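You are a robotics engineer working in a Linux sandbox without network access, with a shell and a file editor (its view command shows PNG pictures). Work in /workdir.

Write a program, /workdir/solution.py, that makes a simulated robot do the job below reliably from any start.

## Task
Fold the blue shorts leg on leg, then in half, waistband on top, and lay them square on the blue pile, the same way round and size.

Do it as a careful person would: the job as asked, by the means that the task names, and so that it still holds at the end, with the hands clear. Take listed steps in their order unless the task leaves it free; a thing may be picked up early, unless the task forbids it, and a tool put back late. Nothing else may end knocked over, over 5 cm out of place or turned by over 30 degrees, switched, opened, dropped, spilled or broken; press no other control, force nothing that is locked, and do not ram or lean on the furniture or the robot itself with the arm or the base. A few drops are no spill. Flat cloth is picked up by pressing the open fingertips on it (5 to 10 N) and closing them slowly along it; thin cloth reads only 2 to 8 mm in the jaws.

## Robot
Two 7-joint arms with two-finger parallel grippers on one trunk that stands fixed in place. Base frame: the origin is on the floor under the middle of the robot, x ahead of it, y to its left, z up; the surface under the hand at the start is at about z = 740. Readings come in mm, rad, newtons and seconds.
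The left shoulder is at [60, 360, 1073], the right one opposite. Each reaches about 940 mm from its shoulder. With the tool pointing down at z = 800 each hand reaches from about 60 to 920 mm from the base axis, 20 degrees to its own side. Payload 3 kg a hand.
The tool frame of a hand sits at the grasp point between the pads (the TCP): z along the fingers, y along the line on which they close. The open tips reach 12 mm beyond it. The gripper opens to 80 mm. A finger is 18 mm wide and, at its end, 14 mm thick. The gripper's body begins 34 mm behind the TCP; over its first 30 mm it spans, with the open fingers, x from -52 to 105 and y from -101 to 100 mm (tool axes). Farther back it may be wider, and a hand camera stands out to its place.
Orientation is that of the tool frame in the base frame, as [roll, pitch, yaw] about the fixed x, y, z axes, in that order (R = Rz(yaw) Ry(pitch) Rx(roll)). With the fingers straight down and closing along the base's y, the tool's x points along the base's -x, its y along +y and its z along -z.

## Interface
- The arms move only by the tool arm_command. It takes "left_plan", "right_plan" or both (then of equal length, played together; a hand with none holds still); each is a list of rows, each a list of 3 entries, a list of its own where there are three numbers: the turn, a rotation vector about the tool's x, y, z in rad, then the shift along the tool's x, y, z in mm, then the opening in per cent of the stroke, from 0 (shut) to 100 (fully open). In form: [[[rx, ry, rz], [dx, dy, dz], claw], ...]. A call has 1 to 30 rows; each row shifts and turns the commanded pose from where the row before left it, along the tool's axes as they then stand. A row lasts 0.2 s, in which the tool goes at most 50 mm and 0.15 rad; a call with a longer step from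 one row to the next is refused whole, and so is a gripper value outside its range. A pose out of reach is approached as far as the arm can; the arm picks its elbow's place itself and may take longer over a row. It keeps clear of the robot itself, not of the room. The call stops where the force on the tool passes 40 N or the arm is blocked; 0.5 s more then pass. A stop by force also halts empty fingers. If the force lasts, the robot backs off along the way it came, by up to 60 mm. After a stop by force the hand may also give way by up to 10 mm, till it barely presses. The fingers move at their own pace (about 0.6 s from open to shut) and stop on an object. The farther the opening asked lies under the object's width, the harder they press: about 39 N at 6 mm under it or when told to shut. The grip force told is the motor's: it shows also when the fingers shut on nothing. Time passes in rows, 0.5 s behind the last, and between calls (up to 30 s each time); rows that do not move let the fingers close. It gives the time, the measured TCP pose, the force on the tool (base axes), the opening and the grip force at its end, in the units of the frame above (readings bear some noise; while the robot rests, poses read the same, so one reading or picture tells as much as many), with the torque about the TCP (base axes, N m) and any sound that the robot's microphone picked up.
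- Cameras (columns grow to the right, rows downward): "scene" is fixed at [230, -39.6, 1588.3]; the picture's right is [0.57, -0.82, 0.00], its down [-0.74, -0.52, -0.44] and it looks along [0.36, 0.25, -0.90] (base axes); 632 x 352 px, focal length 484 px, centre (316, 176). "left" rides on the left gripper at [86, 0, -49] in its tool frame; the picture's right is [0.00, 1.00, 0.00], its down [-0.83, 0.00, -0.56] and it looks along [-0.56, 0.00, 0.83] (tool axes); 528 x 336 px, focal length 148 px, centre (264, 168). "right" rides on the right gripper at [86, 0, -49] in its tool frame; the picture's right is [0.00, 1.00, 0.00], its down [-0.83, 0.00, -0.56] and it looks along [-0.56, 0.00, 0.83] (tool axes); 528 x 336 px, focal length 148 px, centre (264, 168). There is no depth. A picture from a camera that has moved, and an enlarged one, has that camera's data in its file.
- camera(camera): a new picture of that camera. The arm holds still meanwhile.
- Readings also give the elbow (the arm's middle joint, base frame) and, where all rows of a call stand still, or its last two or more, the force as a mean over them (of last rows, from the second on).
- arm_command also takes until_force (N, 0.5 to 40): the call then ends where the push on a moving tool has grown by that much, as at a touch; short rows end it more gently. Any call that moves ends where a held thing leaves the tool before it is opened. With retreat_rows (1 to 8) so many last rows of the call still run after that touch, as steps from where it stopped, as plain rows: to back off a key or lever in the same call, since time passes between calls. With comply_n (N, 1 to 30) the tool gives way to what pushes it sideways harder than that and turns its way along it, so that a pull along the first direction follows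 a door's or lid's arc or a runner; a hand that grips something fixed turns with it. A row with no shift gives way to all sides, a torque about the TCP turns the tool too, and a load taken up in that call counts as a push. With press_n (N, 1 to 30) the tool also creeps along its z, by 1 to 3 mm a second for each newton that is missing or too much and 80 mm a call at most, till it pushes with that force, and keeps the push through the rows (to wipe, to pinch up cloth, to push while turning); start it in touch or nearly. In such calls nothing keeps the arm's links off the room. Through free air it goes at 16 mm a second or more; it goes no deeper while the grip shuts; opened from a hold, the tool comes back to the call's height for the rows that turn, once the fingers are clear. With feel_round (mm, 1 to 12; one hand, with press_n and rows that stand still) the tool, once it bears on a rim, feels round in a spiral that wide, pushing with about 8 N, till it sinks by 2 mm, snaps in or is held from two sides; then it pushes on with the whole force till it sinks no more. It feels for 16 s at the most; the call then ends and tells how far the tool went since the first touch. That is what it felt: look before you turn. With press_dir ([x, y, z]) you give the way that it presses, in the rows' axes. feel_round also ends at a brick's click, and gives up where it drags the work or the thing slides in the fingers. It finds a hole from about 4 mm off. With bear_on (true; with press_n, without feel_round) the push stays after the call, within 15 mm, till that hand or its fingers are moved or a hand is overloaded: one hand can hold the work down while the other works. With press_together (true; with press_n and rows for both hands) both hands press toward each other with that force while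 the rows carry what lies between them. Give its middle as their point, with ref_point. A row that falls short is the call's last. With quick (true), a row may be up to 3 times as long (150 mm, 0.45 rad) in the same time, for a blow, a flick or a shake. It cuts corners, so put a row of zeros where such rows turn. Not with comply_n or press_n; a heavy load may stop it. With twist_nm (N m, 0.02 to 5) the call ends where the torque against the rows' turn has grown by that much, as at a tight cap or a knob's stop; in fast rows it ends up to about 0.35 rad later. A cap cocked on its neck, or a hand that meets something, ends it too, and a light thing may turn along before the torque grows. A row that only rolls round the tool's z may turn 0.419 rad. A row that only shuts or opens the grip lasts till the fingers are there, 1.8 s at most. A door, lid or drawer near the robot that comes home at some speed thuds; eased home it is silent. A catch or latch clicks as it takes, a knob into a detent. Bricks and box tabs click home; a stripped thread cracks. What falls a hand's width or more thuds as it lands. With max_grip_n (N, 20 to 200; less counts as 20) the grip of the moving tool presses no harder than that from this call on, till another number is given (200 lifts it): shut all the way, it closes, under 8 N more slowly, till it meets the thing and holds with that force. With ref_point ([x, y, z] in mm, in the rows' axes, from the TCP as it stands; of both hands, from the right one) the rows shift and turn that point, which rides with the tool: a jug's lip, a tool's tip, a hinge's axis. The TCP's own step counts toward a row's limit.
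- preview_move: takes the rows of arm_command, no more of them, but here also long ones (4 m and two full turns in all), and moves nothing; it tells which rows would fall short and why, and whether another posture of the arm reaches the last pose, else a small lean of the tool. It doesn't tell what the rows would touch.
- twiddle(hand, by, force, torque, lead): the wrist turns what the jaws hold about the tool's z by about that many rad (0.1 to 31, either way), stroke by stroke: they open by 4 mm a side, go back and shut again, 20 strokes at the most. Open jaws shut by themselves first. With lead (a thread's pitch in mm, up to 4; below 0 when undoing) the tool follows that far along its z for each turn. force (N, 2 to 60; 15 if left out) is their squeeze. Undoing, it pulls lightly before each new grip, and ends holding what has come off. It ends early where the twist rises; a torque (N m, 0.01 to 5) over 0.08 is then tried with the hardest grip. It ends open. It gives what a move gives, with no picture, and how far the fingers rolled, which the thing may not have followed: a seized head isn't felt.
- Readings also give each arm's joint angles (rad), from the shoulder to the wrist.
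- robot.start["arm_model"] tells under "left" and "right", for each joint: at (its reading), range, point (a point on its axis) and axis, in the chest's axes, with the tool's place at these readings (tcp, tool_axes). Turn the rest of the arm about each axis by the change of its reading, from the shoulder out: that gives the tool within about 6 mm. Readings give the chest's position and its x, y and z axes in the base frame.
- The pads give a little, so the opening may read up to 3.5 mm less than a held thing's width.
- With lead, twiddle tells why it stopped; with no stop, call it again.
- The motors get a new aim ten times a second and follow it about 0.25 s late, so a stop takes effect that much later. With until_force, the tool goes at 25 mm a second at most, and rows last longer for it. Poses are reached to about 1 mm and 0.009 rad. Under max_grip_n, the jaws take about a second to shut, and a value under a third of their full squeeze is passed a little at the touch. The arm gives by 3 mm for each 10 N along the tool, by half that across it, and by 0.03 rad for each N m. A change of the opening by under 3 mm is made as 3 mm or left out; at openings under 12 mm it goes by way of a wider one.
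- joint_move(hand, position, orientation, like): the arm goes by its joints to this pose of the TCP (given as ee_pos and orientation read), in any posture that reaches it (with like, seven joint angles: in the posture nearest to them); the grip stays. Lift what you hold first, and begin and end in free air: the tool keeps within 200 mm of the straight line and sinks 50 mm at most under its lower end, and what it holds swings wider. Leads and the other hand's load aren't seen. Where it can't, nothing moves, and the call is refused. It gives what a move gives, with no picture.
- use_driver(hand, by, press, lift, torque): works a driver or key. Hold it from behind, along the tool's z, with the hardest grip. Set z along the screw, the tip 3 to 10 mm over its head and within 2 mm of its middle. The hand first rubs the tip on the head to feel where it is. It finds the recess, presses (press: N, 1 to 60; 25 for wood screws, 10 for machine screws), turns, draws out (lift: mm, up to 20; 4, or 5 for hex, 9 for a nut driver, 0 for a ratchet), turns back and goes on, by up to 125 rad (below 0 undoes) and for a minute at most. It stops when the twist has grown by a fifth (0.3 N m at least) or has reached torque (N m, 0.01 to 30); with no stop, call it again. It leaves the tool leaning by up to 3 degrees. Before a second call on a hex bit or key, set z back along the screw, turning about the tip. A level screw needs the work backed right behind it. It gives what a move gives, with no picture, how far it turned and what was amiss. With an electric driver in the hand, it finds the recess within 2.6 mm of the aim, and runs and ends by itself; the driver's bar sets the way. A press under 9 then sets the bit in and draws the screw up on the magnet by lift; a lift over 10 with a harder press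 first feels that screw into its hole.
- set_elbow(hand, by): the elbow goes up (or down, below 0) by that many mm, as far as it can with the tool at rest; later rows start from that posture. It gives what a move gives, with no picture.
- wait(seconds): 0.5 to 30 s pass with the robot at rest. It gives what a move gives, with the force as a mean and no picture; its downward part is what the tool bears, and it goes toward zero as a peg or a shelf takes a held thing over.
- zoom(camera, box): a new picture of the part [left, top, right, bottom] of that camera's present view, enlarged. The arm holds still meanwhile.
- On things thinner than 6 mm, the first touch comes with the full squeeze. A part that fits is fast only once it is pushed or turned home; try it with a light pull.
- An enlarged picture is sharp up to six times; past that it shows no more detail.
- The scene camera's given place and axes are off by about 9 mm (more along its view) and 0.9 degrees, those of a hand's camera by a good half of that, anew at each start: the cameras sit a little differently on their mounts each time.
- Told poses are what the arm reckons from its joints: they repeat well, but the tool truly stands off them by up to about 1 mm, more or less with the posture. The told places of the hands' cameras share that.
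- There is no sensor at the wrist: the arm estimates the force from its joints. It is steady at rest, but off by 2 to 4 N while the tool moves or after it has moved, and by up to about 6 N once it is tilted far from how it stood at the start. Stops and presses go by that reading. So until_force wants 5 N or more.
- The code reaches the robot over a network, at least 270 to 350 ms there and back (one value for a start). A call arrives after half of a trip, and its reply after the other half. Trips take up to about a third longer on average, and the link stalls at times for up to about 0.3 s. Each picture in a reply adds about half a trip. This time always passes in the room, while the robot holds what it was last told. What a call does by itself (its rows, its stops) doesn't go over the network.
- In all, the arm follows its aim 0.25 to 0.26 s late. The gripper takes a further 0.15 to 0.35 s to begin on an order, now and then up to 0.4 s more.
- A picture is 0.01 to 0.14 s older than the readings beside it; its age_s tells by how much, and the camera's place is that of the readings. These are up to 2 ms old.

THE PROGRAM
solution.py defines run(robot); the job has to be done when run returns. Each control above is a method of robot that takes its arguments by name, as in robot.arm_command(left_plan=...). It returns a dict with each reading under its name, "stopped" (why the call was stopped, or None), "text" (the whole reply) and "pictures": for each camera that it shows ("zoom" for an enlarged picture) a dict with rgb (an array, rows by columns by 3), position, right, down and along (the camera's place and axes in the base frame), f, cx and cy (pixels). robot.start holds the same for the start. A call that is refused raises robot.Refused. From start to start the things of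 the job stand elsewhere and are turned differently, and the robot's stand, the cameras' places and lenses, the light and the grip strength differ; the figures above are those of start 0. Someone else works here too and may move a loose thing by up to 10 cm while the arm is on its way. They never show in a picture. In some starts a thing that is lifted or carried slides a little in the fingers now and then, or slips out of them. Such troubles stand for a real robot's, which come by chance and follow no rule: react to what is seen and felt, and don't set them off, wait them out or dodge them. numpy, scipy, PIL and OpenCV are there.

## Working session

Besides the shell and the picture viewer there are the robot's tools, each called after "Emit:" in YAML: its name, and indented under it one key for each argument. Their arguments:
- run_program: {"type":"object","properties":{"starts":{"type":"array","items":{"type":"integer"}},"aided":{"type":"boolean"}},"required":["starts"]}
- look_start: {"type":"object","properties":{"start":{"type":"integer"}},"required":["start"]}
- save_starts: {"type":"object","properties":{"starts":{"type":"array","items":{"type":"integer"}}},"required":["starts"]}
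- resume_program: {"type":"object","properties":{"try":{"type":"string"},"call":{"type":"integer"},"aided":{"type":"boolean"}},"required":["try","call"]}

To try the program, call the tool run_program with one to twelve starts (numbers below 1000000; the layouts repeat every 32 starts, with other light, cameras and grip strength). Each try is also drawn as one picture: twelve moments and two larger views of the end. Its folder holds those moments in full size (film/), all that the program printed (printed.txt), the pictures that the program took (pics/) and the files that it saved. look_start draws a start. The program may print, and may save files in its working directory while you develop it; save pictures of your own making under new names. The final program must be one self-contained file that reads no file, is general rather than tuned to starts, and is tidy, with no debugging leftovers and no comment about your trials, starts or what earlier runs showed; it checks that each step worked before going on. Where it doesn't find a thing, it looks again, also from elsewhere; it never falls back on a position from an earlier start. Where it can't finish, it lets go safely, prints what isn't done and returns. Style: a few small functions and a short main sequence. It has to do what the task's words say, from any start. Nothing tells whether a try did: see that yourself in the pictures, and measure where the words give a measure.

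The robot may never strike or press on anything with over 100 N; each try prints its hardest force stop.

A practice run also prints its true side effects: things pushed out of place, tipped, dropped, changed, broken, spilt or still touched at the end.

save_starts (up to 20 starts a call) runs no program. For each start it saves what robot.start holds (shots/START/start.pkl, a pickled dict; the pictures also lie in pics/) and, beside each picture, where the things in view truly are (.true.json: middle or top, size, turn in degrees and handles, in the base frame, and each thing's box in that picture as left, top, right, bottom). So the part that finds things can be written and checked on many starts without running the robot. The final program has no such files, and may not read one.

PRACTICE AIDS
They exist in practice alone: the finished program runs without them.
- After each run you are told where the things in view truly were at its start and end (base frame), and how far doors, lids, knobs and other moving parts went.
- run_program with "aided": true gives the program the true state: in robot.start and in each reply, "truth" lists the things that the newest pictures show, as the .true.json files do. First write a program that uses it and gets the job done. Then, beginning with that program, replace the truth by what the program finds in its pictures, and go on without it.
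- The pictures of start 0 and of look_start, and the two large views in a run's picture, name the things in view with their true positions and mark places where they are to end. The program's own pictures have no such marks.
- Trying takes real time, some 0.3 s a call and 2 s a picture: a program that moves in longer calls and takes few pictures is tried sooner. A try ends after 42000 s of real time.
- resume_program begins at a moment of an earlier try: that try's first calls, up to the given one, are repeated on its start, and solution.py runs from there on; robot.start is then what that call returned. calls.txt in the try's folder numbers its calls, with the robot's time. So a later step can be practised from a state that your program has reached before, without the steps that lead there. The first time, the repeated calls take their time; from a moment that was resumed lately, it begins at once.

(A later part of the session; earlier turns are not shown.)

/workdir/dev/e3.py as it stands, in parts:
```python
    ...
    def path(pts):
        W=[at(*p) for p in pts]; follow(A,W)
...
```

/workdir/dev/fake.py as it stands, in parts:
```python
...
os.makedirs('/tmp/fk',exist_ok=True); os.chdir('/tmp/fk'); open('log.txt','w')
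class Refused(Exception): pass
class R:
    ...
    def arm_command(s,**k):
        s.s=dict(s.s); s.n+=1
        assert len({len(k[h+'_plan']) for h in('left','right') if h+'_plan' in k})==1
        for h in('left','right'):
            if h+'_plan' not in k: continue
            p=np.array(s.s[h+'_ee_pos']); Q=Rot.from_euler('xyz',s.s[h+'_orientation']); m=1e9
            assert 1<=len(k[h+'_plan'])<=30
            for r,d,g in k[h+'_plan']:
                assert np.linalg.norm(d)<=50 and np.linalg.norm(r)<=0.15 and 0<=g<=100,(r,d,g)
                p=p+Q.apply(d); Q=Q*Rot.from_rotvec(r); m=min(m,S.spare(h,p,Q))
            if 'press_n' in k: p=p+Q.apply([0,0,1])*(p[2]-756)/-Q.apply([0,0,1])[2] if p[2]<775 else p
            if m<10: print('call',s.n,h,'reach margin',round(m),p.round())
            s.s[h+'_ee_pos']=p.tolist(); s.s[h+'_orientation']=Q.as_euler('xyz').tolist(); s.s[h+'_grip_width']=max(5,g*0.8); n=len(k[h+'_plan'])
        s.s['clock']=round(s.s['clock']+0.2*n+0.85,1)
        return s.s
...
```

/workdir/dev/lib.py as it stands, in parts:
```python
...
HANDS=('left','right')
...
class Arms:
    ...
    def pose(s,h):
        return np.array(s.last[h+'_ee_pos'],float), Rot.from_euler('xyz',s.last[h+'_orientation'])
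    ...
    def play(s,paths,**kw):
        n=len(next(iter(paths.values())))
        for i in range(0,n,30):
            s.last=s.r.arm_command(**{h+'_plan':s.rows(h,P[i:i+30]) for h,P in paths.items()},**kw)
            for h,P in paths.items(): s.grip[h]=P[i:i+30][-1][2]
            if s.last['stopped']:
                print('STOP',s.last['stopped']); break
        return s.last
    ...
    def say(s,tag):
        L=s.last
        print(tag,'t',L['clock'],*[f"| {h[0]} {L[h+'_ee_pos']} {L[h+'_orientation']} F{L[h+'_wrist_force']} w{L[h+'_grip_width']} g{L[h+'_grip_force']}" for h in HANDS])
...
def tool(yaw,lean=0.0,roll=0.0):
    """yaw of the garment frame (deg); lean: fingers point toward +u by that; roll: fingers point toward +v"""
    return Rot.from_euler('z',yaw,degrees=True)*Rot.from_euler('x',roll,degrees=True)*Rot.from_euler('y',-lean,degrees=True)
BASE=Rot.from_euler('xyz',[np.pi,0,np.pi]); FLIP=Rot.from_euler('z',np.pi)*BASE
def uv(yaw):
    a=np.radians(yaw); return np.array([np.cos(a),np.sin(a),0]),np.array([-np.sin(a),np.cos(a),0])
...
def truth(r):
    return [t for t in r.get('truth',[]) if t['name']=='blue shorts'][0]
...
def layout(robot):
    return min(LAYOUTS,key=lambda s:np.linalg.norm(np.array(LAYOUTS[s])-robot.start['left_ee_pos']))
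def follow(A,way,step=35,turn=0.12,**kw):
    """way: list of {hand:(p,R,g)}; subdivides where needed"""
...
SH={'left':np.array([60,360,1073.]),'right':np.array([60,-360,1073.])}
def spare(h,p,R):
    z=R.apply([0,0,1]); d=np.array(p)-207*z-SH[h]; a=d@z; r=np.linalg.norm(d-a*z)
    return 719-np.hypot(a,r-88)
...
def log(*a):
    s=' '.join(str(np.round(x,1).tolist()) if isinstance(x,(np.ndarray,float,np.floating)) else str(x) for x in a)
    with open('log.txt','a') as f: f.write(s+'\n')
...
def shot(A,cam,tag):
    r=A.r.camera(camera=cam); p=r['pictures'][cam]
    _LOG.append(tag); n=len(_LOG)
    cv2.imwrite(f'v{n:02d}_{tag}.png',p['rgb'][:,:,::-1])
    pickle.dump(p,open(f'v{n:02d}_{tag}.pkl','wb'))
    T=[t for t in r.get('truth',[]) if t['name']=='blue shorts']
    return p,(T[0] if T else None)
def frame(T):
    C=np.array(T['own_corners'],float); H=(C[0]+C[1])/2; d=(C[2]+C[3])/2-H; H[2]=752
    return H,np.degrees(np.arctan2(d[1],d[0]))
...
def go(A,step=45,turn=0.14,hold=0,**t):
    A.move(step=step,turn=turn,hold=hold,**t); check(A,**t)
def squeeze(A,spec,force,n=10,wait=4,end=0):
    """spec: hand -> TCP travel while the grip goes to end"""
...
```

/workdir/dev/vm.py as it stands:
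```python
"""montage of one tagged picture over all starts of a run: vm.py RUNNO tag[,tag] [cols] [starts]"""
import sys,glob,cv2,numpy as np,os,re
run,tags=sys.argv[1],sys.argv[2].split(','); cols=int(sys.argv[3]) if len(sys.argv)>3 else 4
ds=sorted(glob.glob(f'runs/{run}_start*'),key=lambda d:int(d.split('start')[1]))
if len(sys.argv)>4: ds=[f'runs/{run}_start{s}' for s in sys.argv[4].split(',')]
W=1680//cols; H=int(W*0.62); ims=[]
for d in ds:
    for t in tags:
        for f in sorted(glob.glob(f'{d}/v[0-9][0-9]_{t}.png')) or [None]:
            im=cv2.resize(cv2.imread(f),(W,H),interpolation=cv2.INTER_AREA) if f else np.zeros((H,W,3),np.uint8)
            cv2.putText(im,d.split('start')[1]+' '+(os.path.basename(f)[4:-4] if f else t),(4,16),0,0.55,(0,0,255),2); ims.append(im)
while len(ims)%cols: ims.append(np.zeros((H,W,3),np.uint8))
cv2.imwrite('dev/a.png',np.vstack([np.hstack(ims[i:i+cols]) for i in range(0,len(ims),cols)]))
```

View /workdir/dev/a.png

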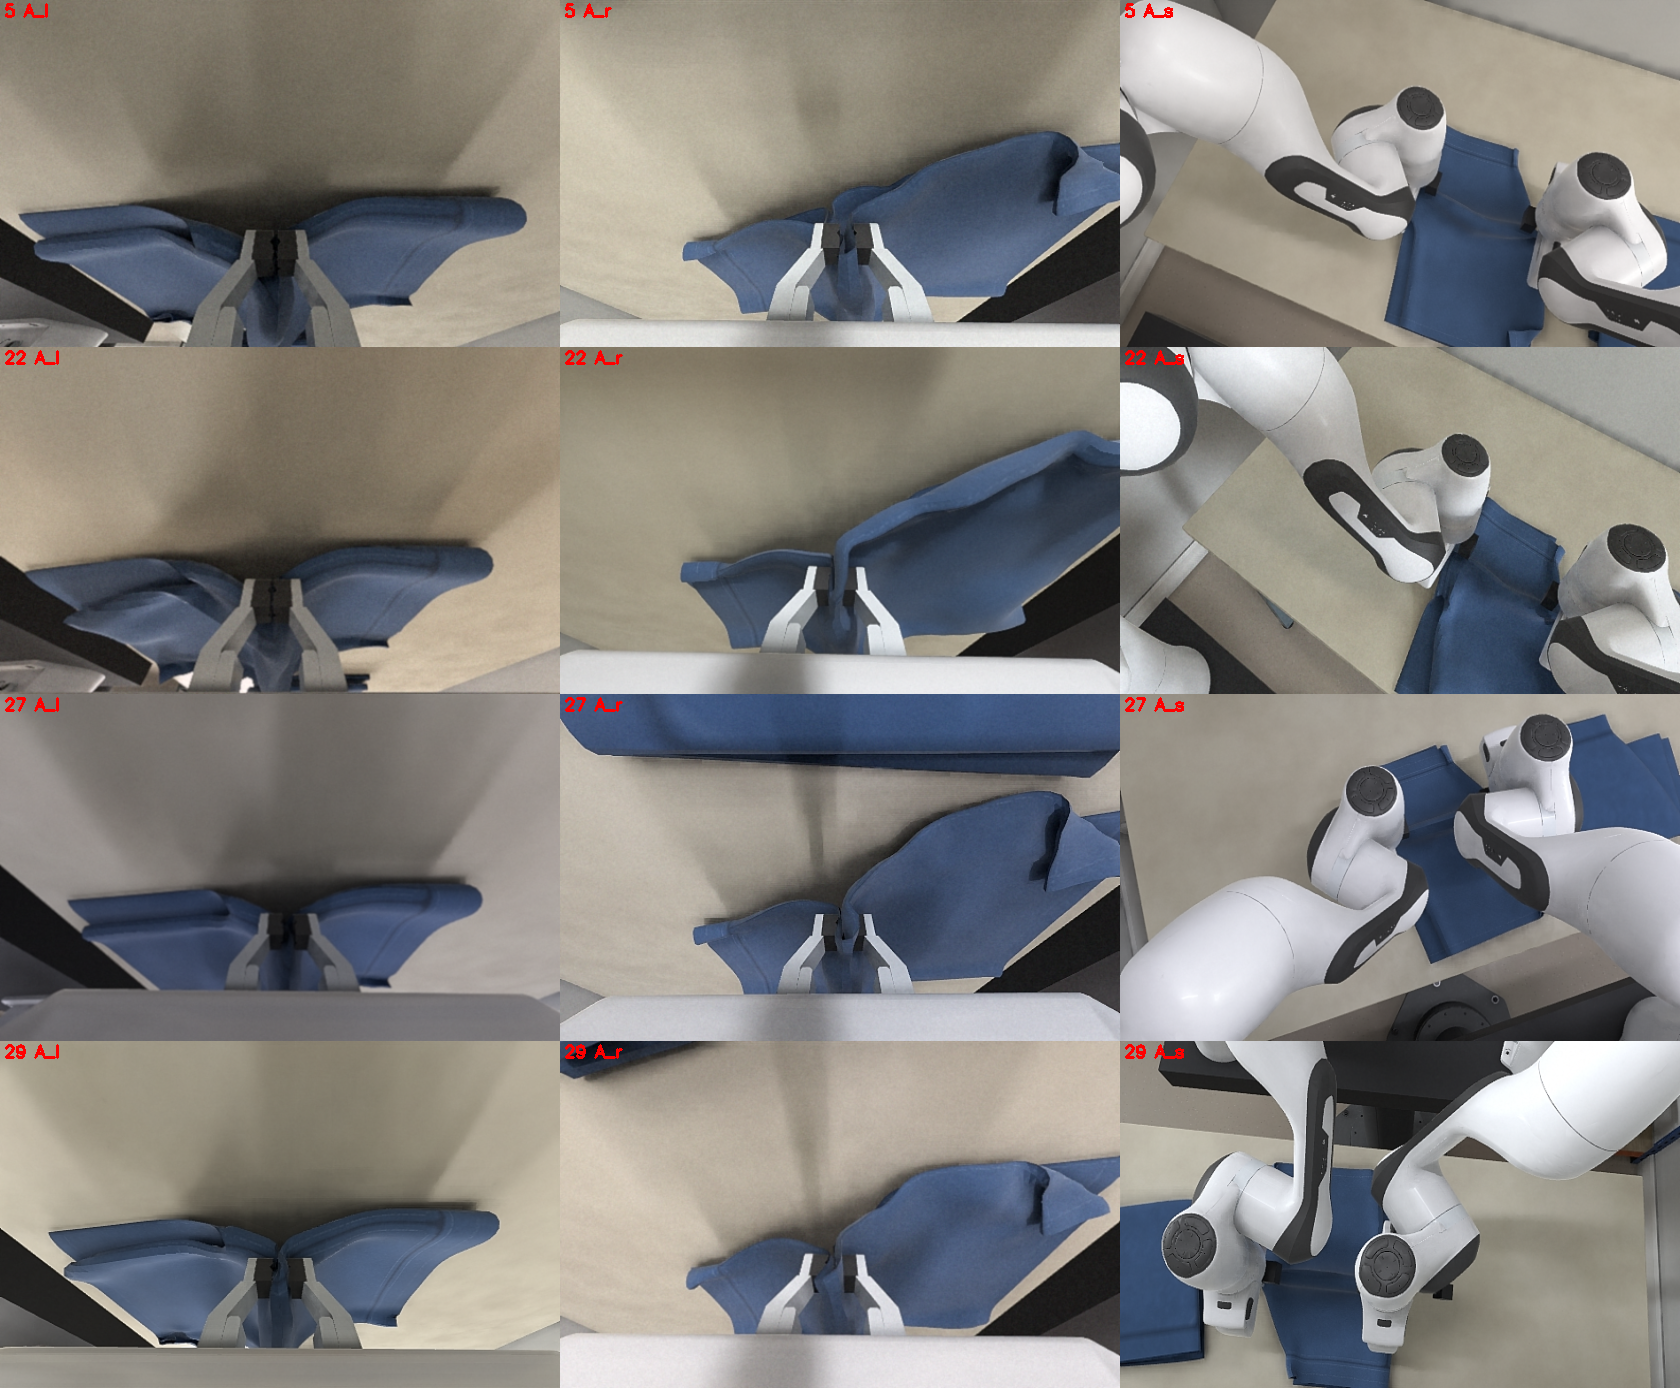

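```bash
cd /workdir; python3 dev/vm.py 010 c_low_r,c_end_r,c_end_l 3 0,4,5; grep -h -A1 "^released" runs/010_start3/log.txt | cut -c1-200; grep -h "SHORT" runs/010_start3/log.txt | sed -n 3p | cut -c1-400; grep -n "" runs/010_start3/calls.txt | sed -n 18,24p | cut -c1-300
```

```text
released t 48.5 | l [736, -128, 817] F[0.0, -0.9, 0.2] w40.0 | r [315, -252, 793] F[0.2, -1.2, -0.8] w39.7 
stroke t 55.9 | l [619, 139, 952] F[1.4, -0.3, -0.1] w80.0 | r [538, -242, 812] F[-0.1, -0.6, -0.6] w47.7 
  SHORT left 41.9 clock: 48.5 left_ee_pos: [736.5, -127.6, 817.0] left_orientation: [-3.138, -0.529, -0.005] left_wrist_force: [0.0, -0.9, 0.2] left_ft_torque: [-0.12, 0.01, 0.04] left_grip_width: 40.0 left_grip_force: 0.0 left_joint angles: [0.464, 1.14, 0.312, 1.079, -0.958, 0.679, -1.92] left_elbow: [334.9, 194.0,
18:18 41.7 s arm_command
19:19 42.2 s camera
20:20 42.7 s camera
21:21 44.6 s arm_command
22:22 46.2 s arm_command
23:23 48.5 s arm_command
24:24 52.3 s arm_command
```

View /workdir/dev/a.png

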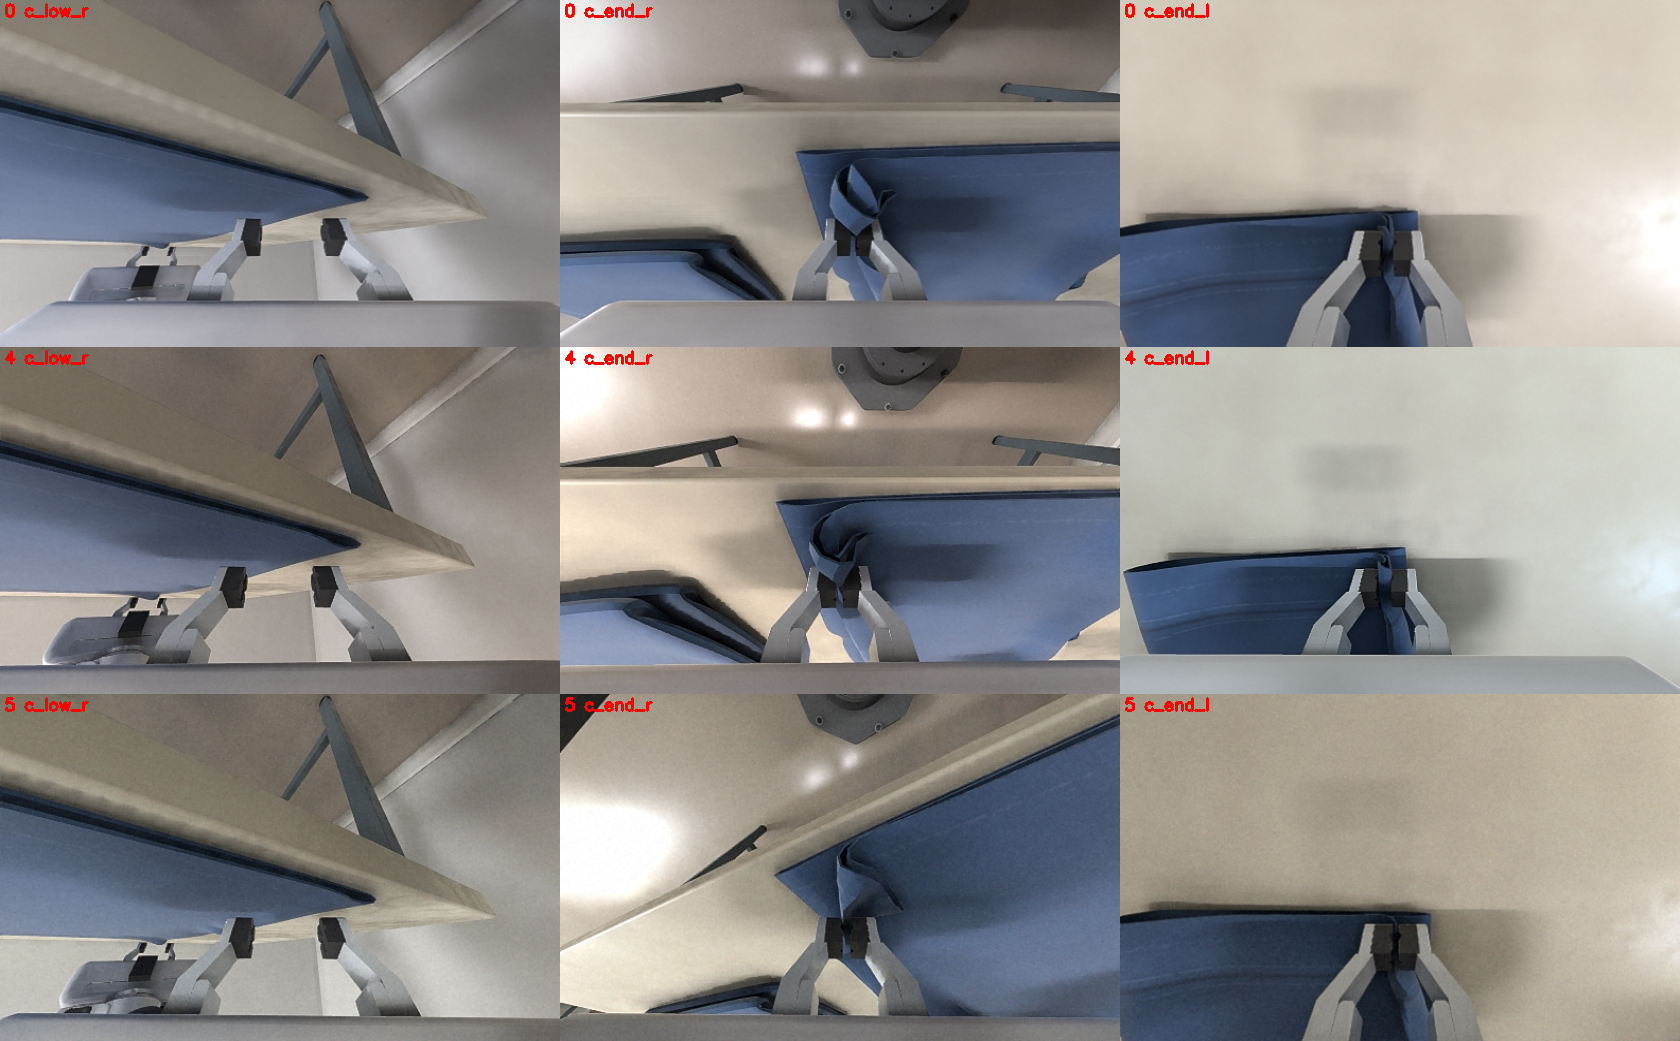

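```bash
cd /workdir; python3 - <<'EOF'
import pickle,numpy as np,json
st=pickle.load(open('shots/0/start.pkl','rb'))
m=st['arm_model']
print(m.keys(), m['right'].keys())
for k,v in m['right'].items():
    if isinstance(v,list) and isinstance(v[0],dict):
        for j in v: print(j)
    else: print(k,v)
from scipy.spatial.transform import Rotation as Rot
for s in range(0,32,2):
    st=pickle.load(open(f'shots/{s}/start.pkl','rb')); o=[]
    for h in('left','right'):
        R=Rot.from_euler('xyz',st[h+'_orientation']); p=st['pictures'][h]
        o.append((np.round(R.inv().apply(np.array(p['position'])-st[h+'_ee_pos'])).astype(int).tolist(),np.round(R.inv().apply(p['along']),2).tolist(),round(p['f'])))
    print(s,*o,st['pictures']['scene']['rgb'].shape,round(st['pictures']['scene']['f']))
EOF
```

```text
dict_keys(['left', 'right']) dict_keys(['at', 'range', 'point', 'axis', 'slides', 'tcp', 'tool_axes'])
at [0.32254, -0.02409, 0.08988, 2.2157, 0.00262, 0.94963, 0.40998]
range [[-2.86234, 2.86234], [-1.72788, 1.72788], [-2.86234, 2.86234], [0.10472, 3.03687], [-2.86234, 2.86234], [-0.57596, 3.12414], [-3.64774, 2.07694]]
point [[60.0, -360.0, 0.0], [60.0, -360.0, 0.0], [52.8, -362.4, 315.9], [128.4, -329.3, 317.9], [458.6, -185.3, 161.5], [458.6, -185.3, 161.5], [539.3, -150.1, 54.5]]
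axis [[0.0, 0.0, 1.0], [-0.3169, 0.9485, 0.0], [-0.0228, -0.0076, 0.9997], [-0.4008, 0.9162, -0.0022], [0.7456, 0.3248, -0.5819], [-0.3994, 0.9168, 0.0], [0.0001, 0.0, -1.0]]
slides [False, False, False, False, False, False, False]
tcp [539.3, -150.1, -45.5]
tool_axes [[-1.0, -0.0009, -0.0001], [-0.0009, 1.0, 0.0], [0.0001, 0.0, -1.0]]
0 ([87, 0, -50], [-0.56, -0.0, 0.83], 148) ([87, 1, -51], [-0.56, -0.0, 0.83], 148) (352, 632, 3) 484
2 ([82, 0, -44], [-0.56, 0.0, 0.83], 148) ([86, 0, -50], [-0.56, 0.0, 0.83], 148) (352, 632, 3) 484
4 ([85, 0, -50], [-0.56, -0.0, 0.83], 148) ([86, -1, -50], [-0.56, -0.0, 0.83], 148) (352, 632, 3) 484
6 ([86, 1, -49], [-0.56, 0.0, 0.83], 148) ([86, 1, -51], [-0.56, 0.0, 0.83], 148) (352, 632, 3) 484
8 ([87, 0, -50], [-0.56, 0.0, 0.83], 148) ([86, 1, -51], [-0.56, -0.0, 0.83], 148) (352, 632, 3) 484
10 ([85, 0, -50], [-0.56, -0.0, 0.83], 148) ([85, 0, -51], [-0.56, -0.0, 0.83], 148) (352, 632, 3) 484
12 ([86, 0, -50], [-0.56, -0.0, 0.83], 148) ([85, -1, -50], [-0.56, -0.0, 0.83], 148) (352, 632, 3) 484
14 ([86, 1, -50], [-0.56, -0.0, 0.83], 148) ([86, 1, -51], [-0.56, 0.0, 0.83], 148) (352, 632, 3) 484
16 ([86, -1, -50], [-0.56, 0.0, 0.83], 148) ([87, 0, -50], [-0.56, 0.0, 0.83], 148) (352, 632, 3) 484
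18 ([87, 0, -50], [-0.56, -0.0, 0.83], 148) ([86, 1, -51], [-0.56, -0.0, 0.83], 148) (352, 632, 3) 484
20 ([86, 0, -49], [-0.56, 0.0, 0.83], 148) ([86, 1, -50], [-0.56, 0.0, 0.83], 148) (352, 632, 3) 484
22 ([85, 0, -50], [-0.56, 0.0, 0.83], 148) ([85, 0, -51], [-0.56, -0.0, 0.83], 148) (352, 632, 3) 484
24 ([86, 0, -50], [-0.56, 0.0, 0.83], 148) ([87, 0, -50], [-0.56, 0.0, 0.83], 148) (352, 632, 3) 484
26 ([86, 1, -49], [-0.56, -0.0, 0.83], 148) ([86, 0, -50], [-0.56, 0.0, 0.83], 148) (352, 632, 3) 484
28 ([85, 1, -50], [-0.56, -0.0, 0.83], 148) ([85, 0, -50], [-0.56, 0.0, 0.83], 148) (352, 632, 3) 484
30 ([85, 0, -50], [-0.56, 0.0, 0.83], 148) ([85, 0, -50], [-0.56, 0.0, 0.83], 148) (352, 632, 3) 484
```

```bash
cd /workdir; cat > dev/ik.py <<'EOF'
import pickle,numpy as np
from scipy.spatial.transform import Rotation as Rot
_m=pickle.load(open('/workdir/shots/0/start.pkl','rb'))['arm_model']
def fk(h,q):
    m=_m[h]; P=np.array(m['point']+[m['tcp']],float)+[0,0,1073]; Ax=np.array(m['axis'],float); T=np.array(m['tool_axes'],float).T
    for i in range(7):
        a=Ax[i]/np.linalg.norm(Ax[i]); t=q[i]-m['at'][i]; K=np.array([[0,-a[2],a[1]],[a[2],0,-a[0]],[-a[1],a[0],0]])
        R=np.eye(3)+np.sin(t)*K+(1-np.cos(t))*K@K
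        P[i+1:]=(P[i+1:]-P[i])@R.T+P[i]; Ax[i+1:]=Ax[i+1:]@R.T; T=R@T
    return P,Ax,T
def ik(h,q,p,R,it=12):
    q=np.array(q,float); lo,hi=np.array(_m[h]['range']).T; mid=(lo+hi)/2; sp=(hi-lo)/2
    for k in range(it):
        P,Ax,T=fk(h,q); e=np.r_[(p-P[7])/300,(R*Rot.from_matrix(T).inv()).as_rotvec()]
        J=np.vstack([np.cross(Ax,P[7]-P[:7]).T/300,Ax.T]); Ji=J.T@np.linalg.inv(J@J.T+1e-4*np.eye(6))
        g=-((q-mid)/sp)**9*0.3; g[2]+=-0.02*q[2]
        q=np.clip(q+Ji@e+(np.eye(7)-Ji@J)@g*(k<it-3),lo,hi)
    P,Ax,T=fk(h,q); mg=np.minimum(q-lo,hi-q)
    return q,np.linalg.norm(p-P[7]),(R*Rot.from_matrix(T).inv()).magnitude(),mg
EOF
python3 - <<'EOF'
import sys; sys.path.insert(0,'/workdir/dev')
from lib import *; from ik import *; from ik import _m
def trace(h,way):
    q=_m[h]['at']; P,Ax,T=fk(h,q); p,R=P[7],Rot.from_matrix(T)
    for w,Q in way:
        w=np.array(w,float); rv=(R.inv()*Q).as_rotvec()
        for k in range(1,16): q,e,a,mg=ik(h,q,p+(w-p)*k/15,R*Rot.from_rotvec(rv*k/15),5)
        q,e,a,mg=ik(h,q,w,Q,20); p,R=w,Q
        print(h,w,np.round(q,2),round(e,1),round(a,3),'min margin j',mg.argmin()+1,round(mg.min(),2),'sw',round(np.linalg.norm(fk(h,q)[0][4]-SH[h])))
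trace('right',[([400,-200,800],tool(-25)*BASE),([315,-252,793],tool(-25)*BASE),([312,-250,858],tool(-25)*BASE),([331,-253,858],tool(0)*BASE),([340,-490,790],tool(90)*BASE),([340,-490,790],Rot.from_euler('y',-25,degrees=True)*tool(90)*BASE)])
trace('left',[([500,45,760],tool(-90,20)*BASE),([617,-317,800],Rot.from_euler('z',-24,degrees=True)*Rot.from_euler('y',-25,degrees=True)*tool(-90,30)*BASE)])
EOF
```

```text
right [ 400. -200.  800.] [ 0.39  0.18  0.04  2.78 -0.04  0.18  0.9 ] 0.0 0.0 min margin j 4 0.26 sw 295
right [ 315. -252.  793.] [ 0.37  0.06  0.01  3.04 -0.06  0.01  0.88] 18.9 0.031 min margin j 4 0.0 sw 212
right [ 312. -250.  858.] [ 0.34 -0.33  0.11  3.04  0.1   0.35  0.78] 49.6 0.08 min margin j 4 0.0 sw 212
right [ 331. -253.  858.] [ 0.35 -0.26  0.04  3.04  0.03  0.34  0.36] 17.2 0.028 min margin j 4 0.0 sw 212
right [ 340. -490.  790.] [ 0.1   0.15 -0.35  2.94  0.65  0.08 -2.47] 0.0 0.0 min margin j 4 0.1 sw 245
right [ 340. -490.  790.] [ 1.46  1.2  -1.22  2.99  2.34  1.18 -3.29] 0.0 0.0 min margin j 4 0.05 sw 227
left [500.  45. 760.] [ 0.19  0.61  0.42  2.29  0.53  0.13 -1.57] 0.0 0.0 min margin j 6 0.71 sw 445
left [ 617. -317.  800.] [ 0.75  1.34  0.24  0.83  0.31  0.44 -1.62] 0.0 0.0 min margin j 2 0.39 sw 708
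```

```bash
cd /workdir; cat >> dev/lib.py <<'EOF'
def check(A,**t):
    for h,v in t.items():
        e=np.linalg.norm(A.pose(h)[0]-v[0])
        if e>12: log('  SHORT',h,e,A.pose(h)[0],A.last[h+'_joint angles'],A.last.get('stopped') or '')
def _say(s,tag):
    L=s.last
    log(tag,*[f"| {np.round(L[h+'_ee_pos']).astype(int).tolist()} Fz{L[h+'_wrist_force'][2]} w{L[h+'_grip_width']}" for h in HANDS],(L.get('stopped') or '')[:70])
Arms.say=_say
def rel(P,H,th):
    u,v=uv(th); P=np.atleast_2d(np.array(P,float)); return np.round(np.c_[(P-H)@u,(P-H)@v,P[:,2]]).astype(int).tolist()
def eye(h,c,height=330):
    """pose that puts the hand's camera straight above c, looking down"""
    R=tool(90 if h=='right' else -90,-34)*BASE
    return np.array([c[0],c[1],745+height])-R.apply([86,0,-50]),R,100
def axes(yaw,roll=0): return Rot.from_euler('z',yaw,degrees=True)*Rot.from_euler('y',-roll,degrees=True)
PILES={}
EOF
python3 - <<'EOF' >> dev/lib.py
import json
P={}
for s in range(32):
    for c in['scene','left','right']:
        for t in json.load(open(f'/workdir/shots/{s}/pics/000_{c}.true.json'))['things']:
            if t['name'].startswith('folded') and t['centre'][2]>760: P[s]=(t['centre'][0],t['centre'][1],t['yaw']+90)
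print('PILES=',P)
EOF
tail -1 dev/lib.py | cut -c1-1200
cat > dev/r2.py <<'EOF'
import sys; sys.path.insert(0,'/workdir/dev')
from lib import *
for s,(x,y,ps) in PILES.items():
    u,v=uv(ps); F=np.array([x,y,798])-103*u+115*v
    fin=spare('left',F,axes(ps,25)*tool(-90,30)*BASE)
    for ph in range(0,90,2):
        top=F+240*uv(ps+ph)[0]+245*Z
        if max(spare('left',top,axes(ps+ph,r)*tool(-90,30)*BASE) for r in(60,))>10: break
    D=719-spare('right',F-235*v,axes(ps,25)*tool(90)*BASE)
    print(s,(x,y,ps),'final',round(fin),'wiper',ph,'right D',round(D))
EOF
python3 dev/r2.py
```

```text
PILES= {0: (525.0, -464.0, 7.0), 1: (628.0, -415.0, 0.0), 2: (496.0, -472.0, -7.0), 3: (664.0, -464.0, -24.0), 4: (509.0, -457.0, 13.0), 5: (552.0, -482.0, 5.0), 6: (443.0, -354.0, 1.0), 7: (625.0, -482.0, 13.0), 8: (461.0, -464.0, 3.0), 9: (523.0, -397.0, 5.0), 10: (506.0, -449.0, -11.0), 11: (509.0, -479.0, -4.0), 12: (508.0, -492.0, -8.0), 13: (603.0, -499.0, 9.0), 14: (635.0, -478.0, -20.0), 16: (522.0, -339.0, 2.0), 17: (638.0, -506.0, 4.0), 18: (524.0, -467.0, 19.0), 20: (478.0, -407.0, 4.0), 21: (546.0, -412.0, -15.0), 22: (616.0, -512.0, 4.0), 23: (577.0, -479.0, 6.0), 24: (525.0, -444.0, -10.0), 25: (603.0, -481.0, 6.0), 26: (646.0, -454.0, -3.0), 27: (527.0, -431.0, 0.0), 28: (661.0, -451.0, -3.0), 29: (587.0, -466.0, 13.0), 30: (534.0, -373.0, -19.0), 31: (612.0, -397.0, 1.0)}
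0 (525.0, -464.0, 7.0) final 89 wiper 0 right D 317
1 (628.0, -415.0, 0.0) final 87 wiper 12 right D 356
2 (496.0, -472.0, -7.0) final 107 wiper 4 right D 257
3 (664.0, -464.0, -24.0) final 12 wiper 64 right D 348
4 (509.0, -457.0, 13.0) final 91 wiper 0 right D 321
5 (552.0, -482.0, 5.0) final 64 wiper 6 right D 341
6 (443.0, -354.0, 1.0) final 224 wiper 0 right D 187
7 (625.0, -482.0, 13.0) final 21 wiper 16 right D 425
8 (461.0, -464.0, 3.0) final 118 wiper 0 right D 258
9 (523.0, -397.0, 5.0) final 150 wiper 0 right D 275
10 (506.0, -449.0, -11.0) final 123 wiper 4 right D 242
11 (509.0, -479.0, -4.0) final 93 wiper 4 right D 279
12 (508.0, -492.0, -8.0) final 85 wiper 12 right D 274
13 (603.0, -499.0, 9.0) final 22 wiper 18 right D 403
14 (635.0, -478.0, -20.0) final 25 wiper 54 right D 336
16 (522.0, -339.0, 2.0) final 202 wiper 0 right D 246
17 (638.0, -506.0, 4.0) final 5 wiper 34 right D 418
18 (524.0, -467.0, 19.0) final 63 wiper 0 right D 358
20 (478.0, -407.0, 4.0) final 161 wiper 0 right D 242
21 (546.0, -412.0, -15.0) final 132 wiper 8 right D 249
22 (616.0, -512.0, 4.0) final 11 wiper 30 right D 403
23 (577.0, -479.0, 6.0) final 55 wiper 10 right D 361
24 (525.0, -444.0, -10.0) final 118 wiper 6 right D 256
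25 (603.0, -481.0, 6.0) final 41 wiper 16 right D 383
26 (646.0, -454.0, -3.0) final 46 wiper 28 right D 378
27 (527.0, -431.0, 0.0) final 124 wiper 0 right D 279
28 (661.0, -451.0, -3.0) final 40 wiper 32 right D 390
29 (587.0, -466.0, 13.0) final 52 wiper 2 right D 386
30 (534.0, -373.0, -19.0) final 166 wiper 0 right D 221
31 (612.0, -397.0, 1.0) final 109 wiper 2 right D 338
```

```bash
cd /workdir; cat > dev/e7.py <<'EOF'
IDS=[0,3,4,5,7,11,18,22,24,27,28,29]
def stage_b(A,H,th,H2,k):
    s=225; half=287
    def at(H,th,z):
        u,v=uv(th)
        return {'left':(H+s*u+(half-20)*v+z*Z,tool(th-90)*BASE,60),'right':(H+s*u-(half-20)*v+z*Z,tool(th+90)*BASE,60)}
    go(A,**at(H,th,60)); go(A,step=25,**at(H,th,9))
    n=int(np.linalg.norm(H2-H)/12)+1
    W=[at(H+(H2-H)*max(i,0)/n,th*(1-max(i,0)/n),9) for i in range(-6,n+1)]
    A.play({h:[w[h] for w in W] for h in HANDS},press_n=5); A.say('slid')
    go(A,**at(H2,0,70))
def stage_c(A,H,th,k):
    u,v=uv(th); yw,ln,so=[(12,22,16),(30,27,10)][k%2]; short=[12,26][k//2%2]; pin=k//4%3; op=42; w=op*0.8
    e=uv(th+yw)[1]
    outer=H+so*u+311*v; ph=outer-(7+w/2)*e+3*Z; Rh=tool(th+yw,ln)*BASE
    pw=H+458*u+181*v+3*Z; Rw=tool(th,25)*FLIP
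    log('C',yw,short,pin,'spare',spare('right',ph,Rh))
    go(A,left=(pw+130*Z-60*u+60*v,tool(th-100,0)*BASE,50),right=([400,0,900],tool(10,0)*BASE,op))
    go(A,left=(pw+70*Z,Rw,50),right=(ph+70*Z,Rh,op))
    back=lambda p,R,d:p-d*R.apply(Z)
    go(A,step=25,left=(back(pw,Rw,10),Rw),right=(back(ph,Rh,10),Rh))
    squeeze(A,{'left':-18*v,'right':-(w/2-2)*e},9); A.say('pinched')
    if min(A.last[h+'_grip_width'] for h in HANDS)<1: log('MISSED'); return False
    sh=(A.pose('right')[0]-H)@u; rh=(A.pose('right')[0]-H)@v; rw=166
    log('sh,rh',sh,rh)
    def at(a,b,f,dz=0,cut=0):
        return {'right':(H+sh*u+a*(rh-cut)*v+(3+b*rh+dz)*Z,tool(th+yw*(1-f),ln+(-15-ln)*min(1,1.3*f))*BASE,0),
                'left':(H+458*u+a*rw*v+(3+b*rw+dz)*Z,tool(th,25+5*f)*FLIP,0)}
    W=[at(np.cos(a),np.sin(a),a/np.pi) for a in np.radians(np.linspace(6,95,15))]
    W+=[at(-(0.087+0.8*q),0.996-0.8*q+0.08*np.sin(np.pi*q),0.53+0.47*q,0,short*q) for q in np.linspace(0,1,14)[1:]]
    W.append(at(-1.02,0,1,13,short))
    follow(A,W,step=40); A.say('end'); check(A,**W[-1]); shot(A,'right','c_end_r')
    pl,pr=A.pose('left')[0],A.pose('right')[0]; Rl,Rr=A.pose('left')[1],A.pose('right')[1]
    W=[{'left':(pl-a*v+b*Z,Rl,50),'right':(pr-c*v+b*Z,Rr,50)} for a,b,c in[(5,0,5),(10,0,10),(15,0,15),(25,3,30),(35,6,45),(35,40,55),(30,80,45)]]
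    follow(A,W); A.say('released')
    R=tool(th+90,10)*BASE
    def stroke(s,t0,t1): follow(A,[{'right':(H+s*u-t*v+z*Z,R,60)} for t,z in[(t0,50),(t0,9),((t0+t1)/2,9),(t1,9),(t1+5,60)]],step=25); A.say('stroke')
    go(A,left=(H+330*u+60*v+200*Z,tool(th-90)*BASE,60),right=(H+45*u-230*v+70*Z,R,60))
    if pin==2:
        go(A,left=(H+120*u-70*v+50*Z,tool(th-90,10)*BASE,100)); go(A,step=25,left=(H+120*u-70*v+14*Z,))
        squeeze(A,{'left':0*u},5,n=1,end=100); A.say('pin')
    if pin: stroke(45,230,335)
    stroke(260,190,310)
    if pin==2: go(A,left=(A.pose('left')[0]+80*Z,))
    return True
def carry(A,H,th,k,pile):
    u,v=uv(th); sf=212; tl=[36,50][k%2]; tr=[268,256][k//2%2]; force=[10,14][k//4%2]; log('E',tl,tr,force)
    P={'left':H+sf*u-tl*v,'right':H+sf*u-tr*v}; R={'left':tool(th-90,18)*BASE,'right':tool(th+90,0)*BASE}
    go(A,**{h:(P[h]+60*Z,R[h],100) for h in HANDS}); go(A,step=25,**{h:(P[h]+6*Z-12*R[h].apply(Z),R[h],100) for h in HANDS})
    squeeze(A,{h:0*u for h in HANDS},force,n=14,wait=6); A.say('E pinched')
    if A.last['stopped']: squeeze(A,{h:0*u for h in HANDS},force,n=2,wait=0); A.say('E again')
    shot(A,'right','e_pinch')
    L=A.pose('left')[0]; W=(L-A.pose('right')[0])@v+3
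    Pc=np.array([pile[0],pile[1],798.]); ps=pile[2]; pu,pv=uv(ps)
    F=Pc-103*pu+(150-(tl-10))*pv
    def at(L,yaw,roll,lean,g=0):
        return {'left':(L,axes(yaw,roll)*tool(-90,lean)*BASE,g),'right':(L-W*uv(yaw)[1],axes(yaw,roll*0.8)*tool(90,0)*BASE,g)}
    while spare('left',F,axes(ps,25)*tool(-90,30)*BASE)<14: F=F+2*np.array([-0.6,0.7,0.4])
    D=[240,270][k//6]; pw=[1,0.5][k//6]
    for ph in range(0,90,2):
        top=F+D*uv(ps+ph)[0]+245*Z
        if spare('left',top,axes(ps+ph,60)*tool(-90,30)*BASE)>12: break
    log('wiper',ph,'F',rel(F,Pc,ps),'D',D,pw)
    follow(A,[at(L+z*Z,th,0,18) for z in(20,50,300)],step=30); A.say('lifted'); shot(A,'scene','hang')
    L=A.pose('left')[0]; T=top+15*Z; n=18
    ease=lambda q:q*q*(3-2*q)
    follow(A,[at(L+(T-L)*ease(q),th+(ps+ph-th)*ease(q),60*ease(q),18+12*ease(q)) for q in list(np.linspace(0,1,n)[1:])+[1,1]],step=48,turn=0.145); A.say('top'); shot(A,'scene','top')
    way=[at(F+(top-F)*q,ps+ph*q**pw,25+35*q,30) for q in np.linspace(1,0,19)]
    follow(A,way[:10]); shot(A,'scene','half'); follow(A,way[10:]); A.say('laid'); check(A,**way[-1]); shot(A,'scene','laid'); shot(A,'right','laid_r')
    if k%3==0: W2=[(5,0,20),(10,0,40),(20,2,60),(35,4,60),(55,10,60),(70,40,60),(80,90,60)]
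    elif k%3==1: W2=[(0,0,20),(0,0,30),(8,8,40),(18,20,40),(35,40,40),(50,80,40)]
    else: W2=[(0,0,20),(0,2,50),(0,5,80),(5,20,80),(10,50,80),(20,90,80)]
    log('release',k%3)
    follow(A,[at(F-a*pu+b*Z,ps,25,30,g) for a,b,g in W2]); A.say('let go')
def run(robot):
    A=Arms(robot); t0=time.time(); lay=layout(robot); k=IDS.index(lay); pile=PILES[lay]
    H,th=frame(truth(robot.start))
    go(A,right=eye('right',[pile[0],pile[1]+45]),left=eye('left',H+240*uv(th)[0]+100*uv(th)[1],400)); shot(A,'right','pile'); shot(A,'left','flat')
    stage_b(A,H,th,np.array([285,80,752.]),k)
    go(A,left=eye('left',[525,100],400),right=([470,-300,900],tool(40,0)*BASE,100))
    p,T=shot(A,'left','b_end'); log('after B',T['own_corners'],time.time()-t0)
    H,th=frame(T); u,v=uv(th)
    if not stage_c(A,H,th,k): return
    go(A,left=(H+212*u+260*v+150*Z,tool(th-90)*BASE,100)); go(A,right=eye('right',H+240*u-85*v))
    p,T=shot(A,'right','c_done'); log('after C',rel(T['own_corners'],H,th),T['top_z'],time.time()-t0)
    go(A,right=(H+212*u-260*v+150*Z,tool(th+90)*BASE,100))
    carry(A,H,th,k,pile)
    go(A,left=([450,150,950],tool(-60)*BASE,100)); go(A,right=eye('right',[pile[0],pile[1]+45]))
    p,T=shot(A,'right','done'); shot(A,'scene','done_s'); Pc=np.array([pile[0],pile[1],0])
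    log('after E',rel(T['own_corners']+[T['neck']],Pc,pile[2]),T['top_z'],time.time()-t0)
EOF
cat dev/lib.py dev/e7.py > solution.py
python3 - <<'EOF'
import re
s=open('/workdir/dev/fake.py').read()
s=s.replace("m=1e9\n","m=1e9; M=0\n").replace("m=min(m,S.spare(h,p,Q))","m=min(m,S.spare(h,p,Q)); M=max(M,S.spare(h,p,Q))\n                if os.environ.get('IK'):\n                    s.q[h],e,a,mg=IK.ik(h,s.q[h],p,Q,7)\n                    if (e>3 or mg.min()<0.02) and (s.n,h) not in s.seen: s.seen.add((s.n,h)); print('call',s.n,h,'ik',round(e),'joint',mg.argmin()+1,p.round(),s.q[h].round(2))")
s=s.replace("            s.s[h+'_ee_pos']=p.tolist()","            if M>505: print('call',s.n,h,'too near',round(719-M),p.round())\n            s.s[h+'_ee_pos']=p.tolist()")
s=s.replace("s.n=0\n","s.n=0; s.q={h:st[h+'_joint angles'] for h in('left','right')}; s.seen=set()\n").replace("class Refused","sys.path.insert(0,'/workdir/dev'); import ik as IK\nclass Refused")
open('/workdir/dev/fake.py','w').write(s)
EOF
for s in 0 3 22 24 18; do echo "== $s"; IK=1 python3 dev/fake.py $s b; done; cat /tmp/fk/log.txt | cut -c1-150
```

```text
== 0
call 24 right ik 0 joint 7 [ 436. -586.  798.] [-0.25  0.32 -0.17  2.53  1.58  0.23 -3.64]
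call 25 right ik 0 joint 7 [ 431. -587.  798.] [-0.26  0.31 -0.17  2.53  1.58  0.23 -3.65]
calls 27 clock 87.2
== 3
calls 27 clock 87.0
== 22
call 14 right too near 199 [ 330. -260.  812.]
calls 28 clock 91.2
== 24
call 17 right too near 199 [ 330. -260.  812.]
calls 32 clock 97.7
== 18
call 14 right too near 199 [ 330. -260.  812.]
calls 28 clock 91.0
slid | [510, 347, 756] Fz0.0 w48.0 | [510, -187, 756] Fz0.0 w48.0 
after B [[285, 397, 746], [285, -237, 746], [765, -116, 746], [765, 276, 746]] 0.3
C 12 26 1 spare 59.5
pinched | [743, 243, 756] Fz0.0 w5 | [309, 353, 756] Fz0.0 w5 
sh,rh 23.6 273.2
end | [743, -89, 768] Fz0.0 w5 | [309, -172, 768] Fz0.0 w5 
released | [743, -119, 848] Fz0.0 w40.0 | [309, -217, 848] Fz0.0 w40.0 
stroke | [615, 140, 952] Fz0.0 w48.0 | [330, -260, 812] Fz0.0 w48.0 
stroke | [615, 140, 952] Fz0.0 w48.0 | [545, -235, 812] Fz0.0 w48.0 
after C [[0, 317, 746], [0, -317, 746], [480, -196, 746], [480, 196, 746]] 758.0 0.9
E 36 256 14
E pinched | [497, 43, 756] Fz0.0 w5 | [497, -176, 756] Fz0.0 w5 
wiper 0 F [[-103, 124, 798]] D 270 0.5
lifted | [497, 43, 1056] Fz0.0 w5 | [497, -179, 1056] Fz0.0 w5 
top | [642, -295, 1058] Fz0.0 w5 | [714, -506, 1058] Fz0.0 w5 
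laid | [386, -383, 798] Fz0.0 w5 | [459, -594, 798] Fz0.0 w5 
release 0
let go | [311, -409, 888] Fz0.0 w48.0 | [383, -620, 888] Fz0.0 w48.0 
after E [[55, 895, 746], [-151, 295, 746], [342, 253, 746], [470, 624, 746], [455, 411, 742]] 758.0 1.7
```

```bash
cd /workdir; python3 - <<'EOF'
s=open('dev/e7.py').read()
s=s.replace("(H+s*u-t*v+z*Z,R,60)} for t,z in[(t0,50),(t0,9),((t0+t1)/2,9),(t1,9),(t1+5,60)]]","(H+(s+(z>55)*40)*u-t*v+z*Z,R,60)} for t,z in[(t0,50),(t0,9),((t0+t1)/2,9),(t1,9),(t1,25),(t1-5,60)]]").replace("roll*0.8","roll*0.6").replace("R=tool(th+90,10)*BASE","R=tool(th+90,0)*BASE")
open('dev/e7.py','w').write(s)
EOF
cat dev/lib.py dev/e7.py > solution.py; for s in 0 22 27 ; do echo "== $s"; IK=1 python3 dev/fake.py $s b; done
```

```text
== 0
calls 27 clock 87.2
== 22
calls 28 clock 91.3
== 27
call 30 right too near 207 [ 344. -541.  888.]
call 32 right ik 0 joint 4 [ 370. -513.  902.] [-0.67 -0.32  0.35  3.02  0.5   0.21 -2.38]
call 32 right too near 211 [ 527. -343.  985.]
calls 32 clock 98.4
```

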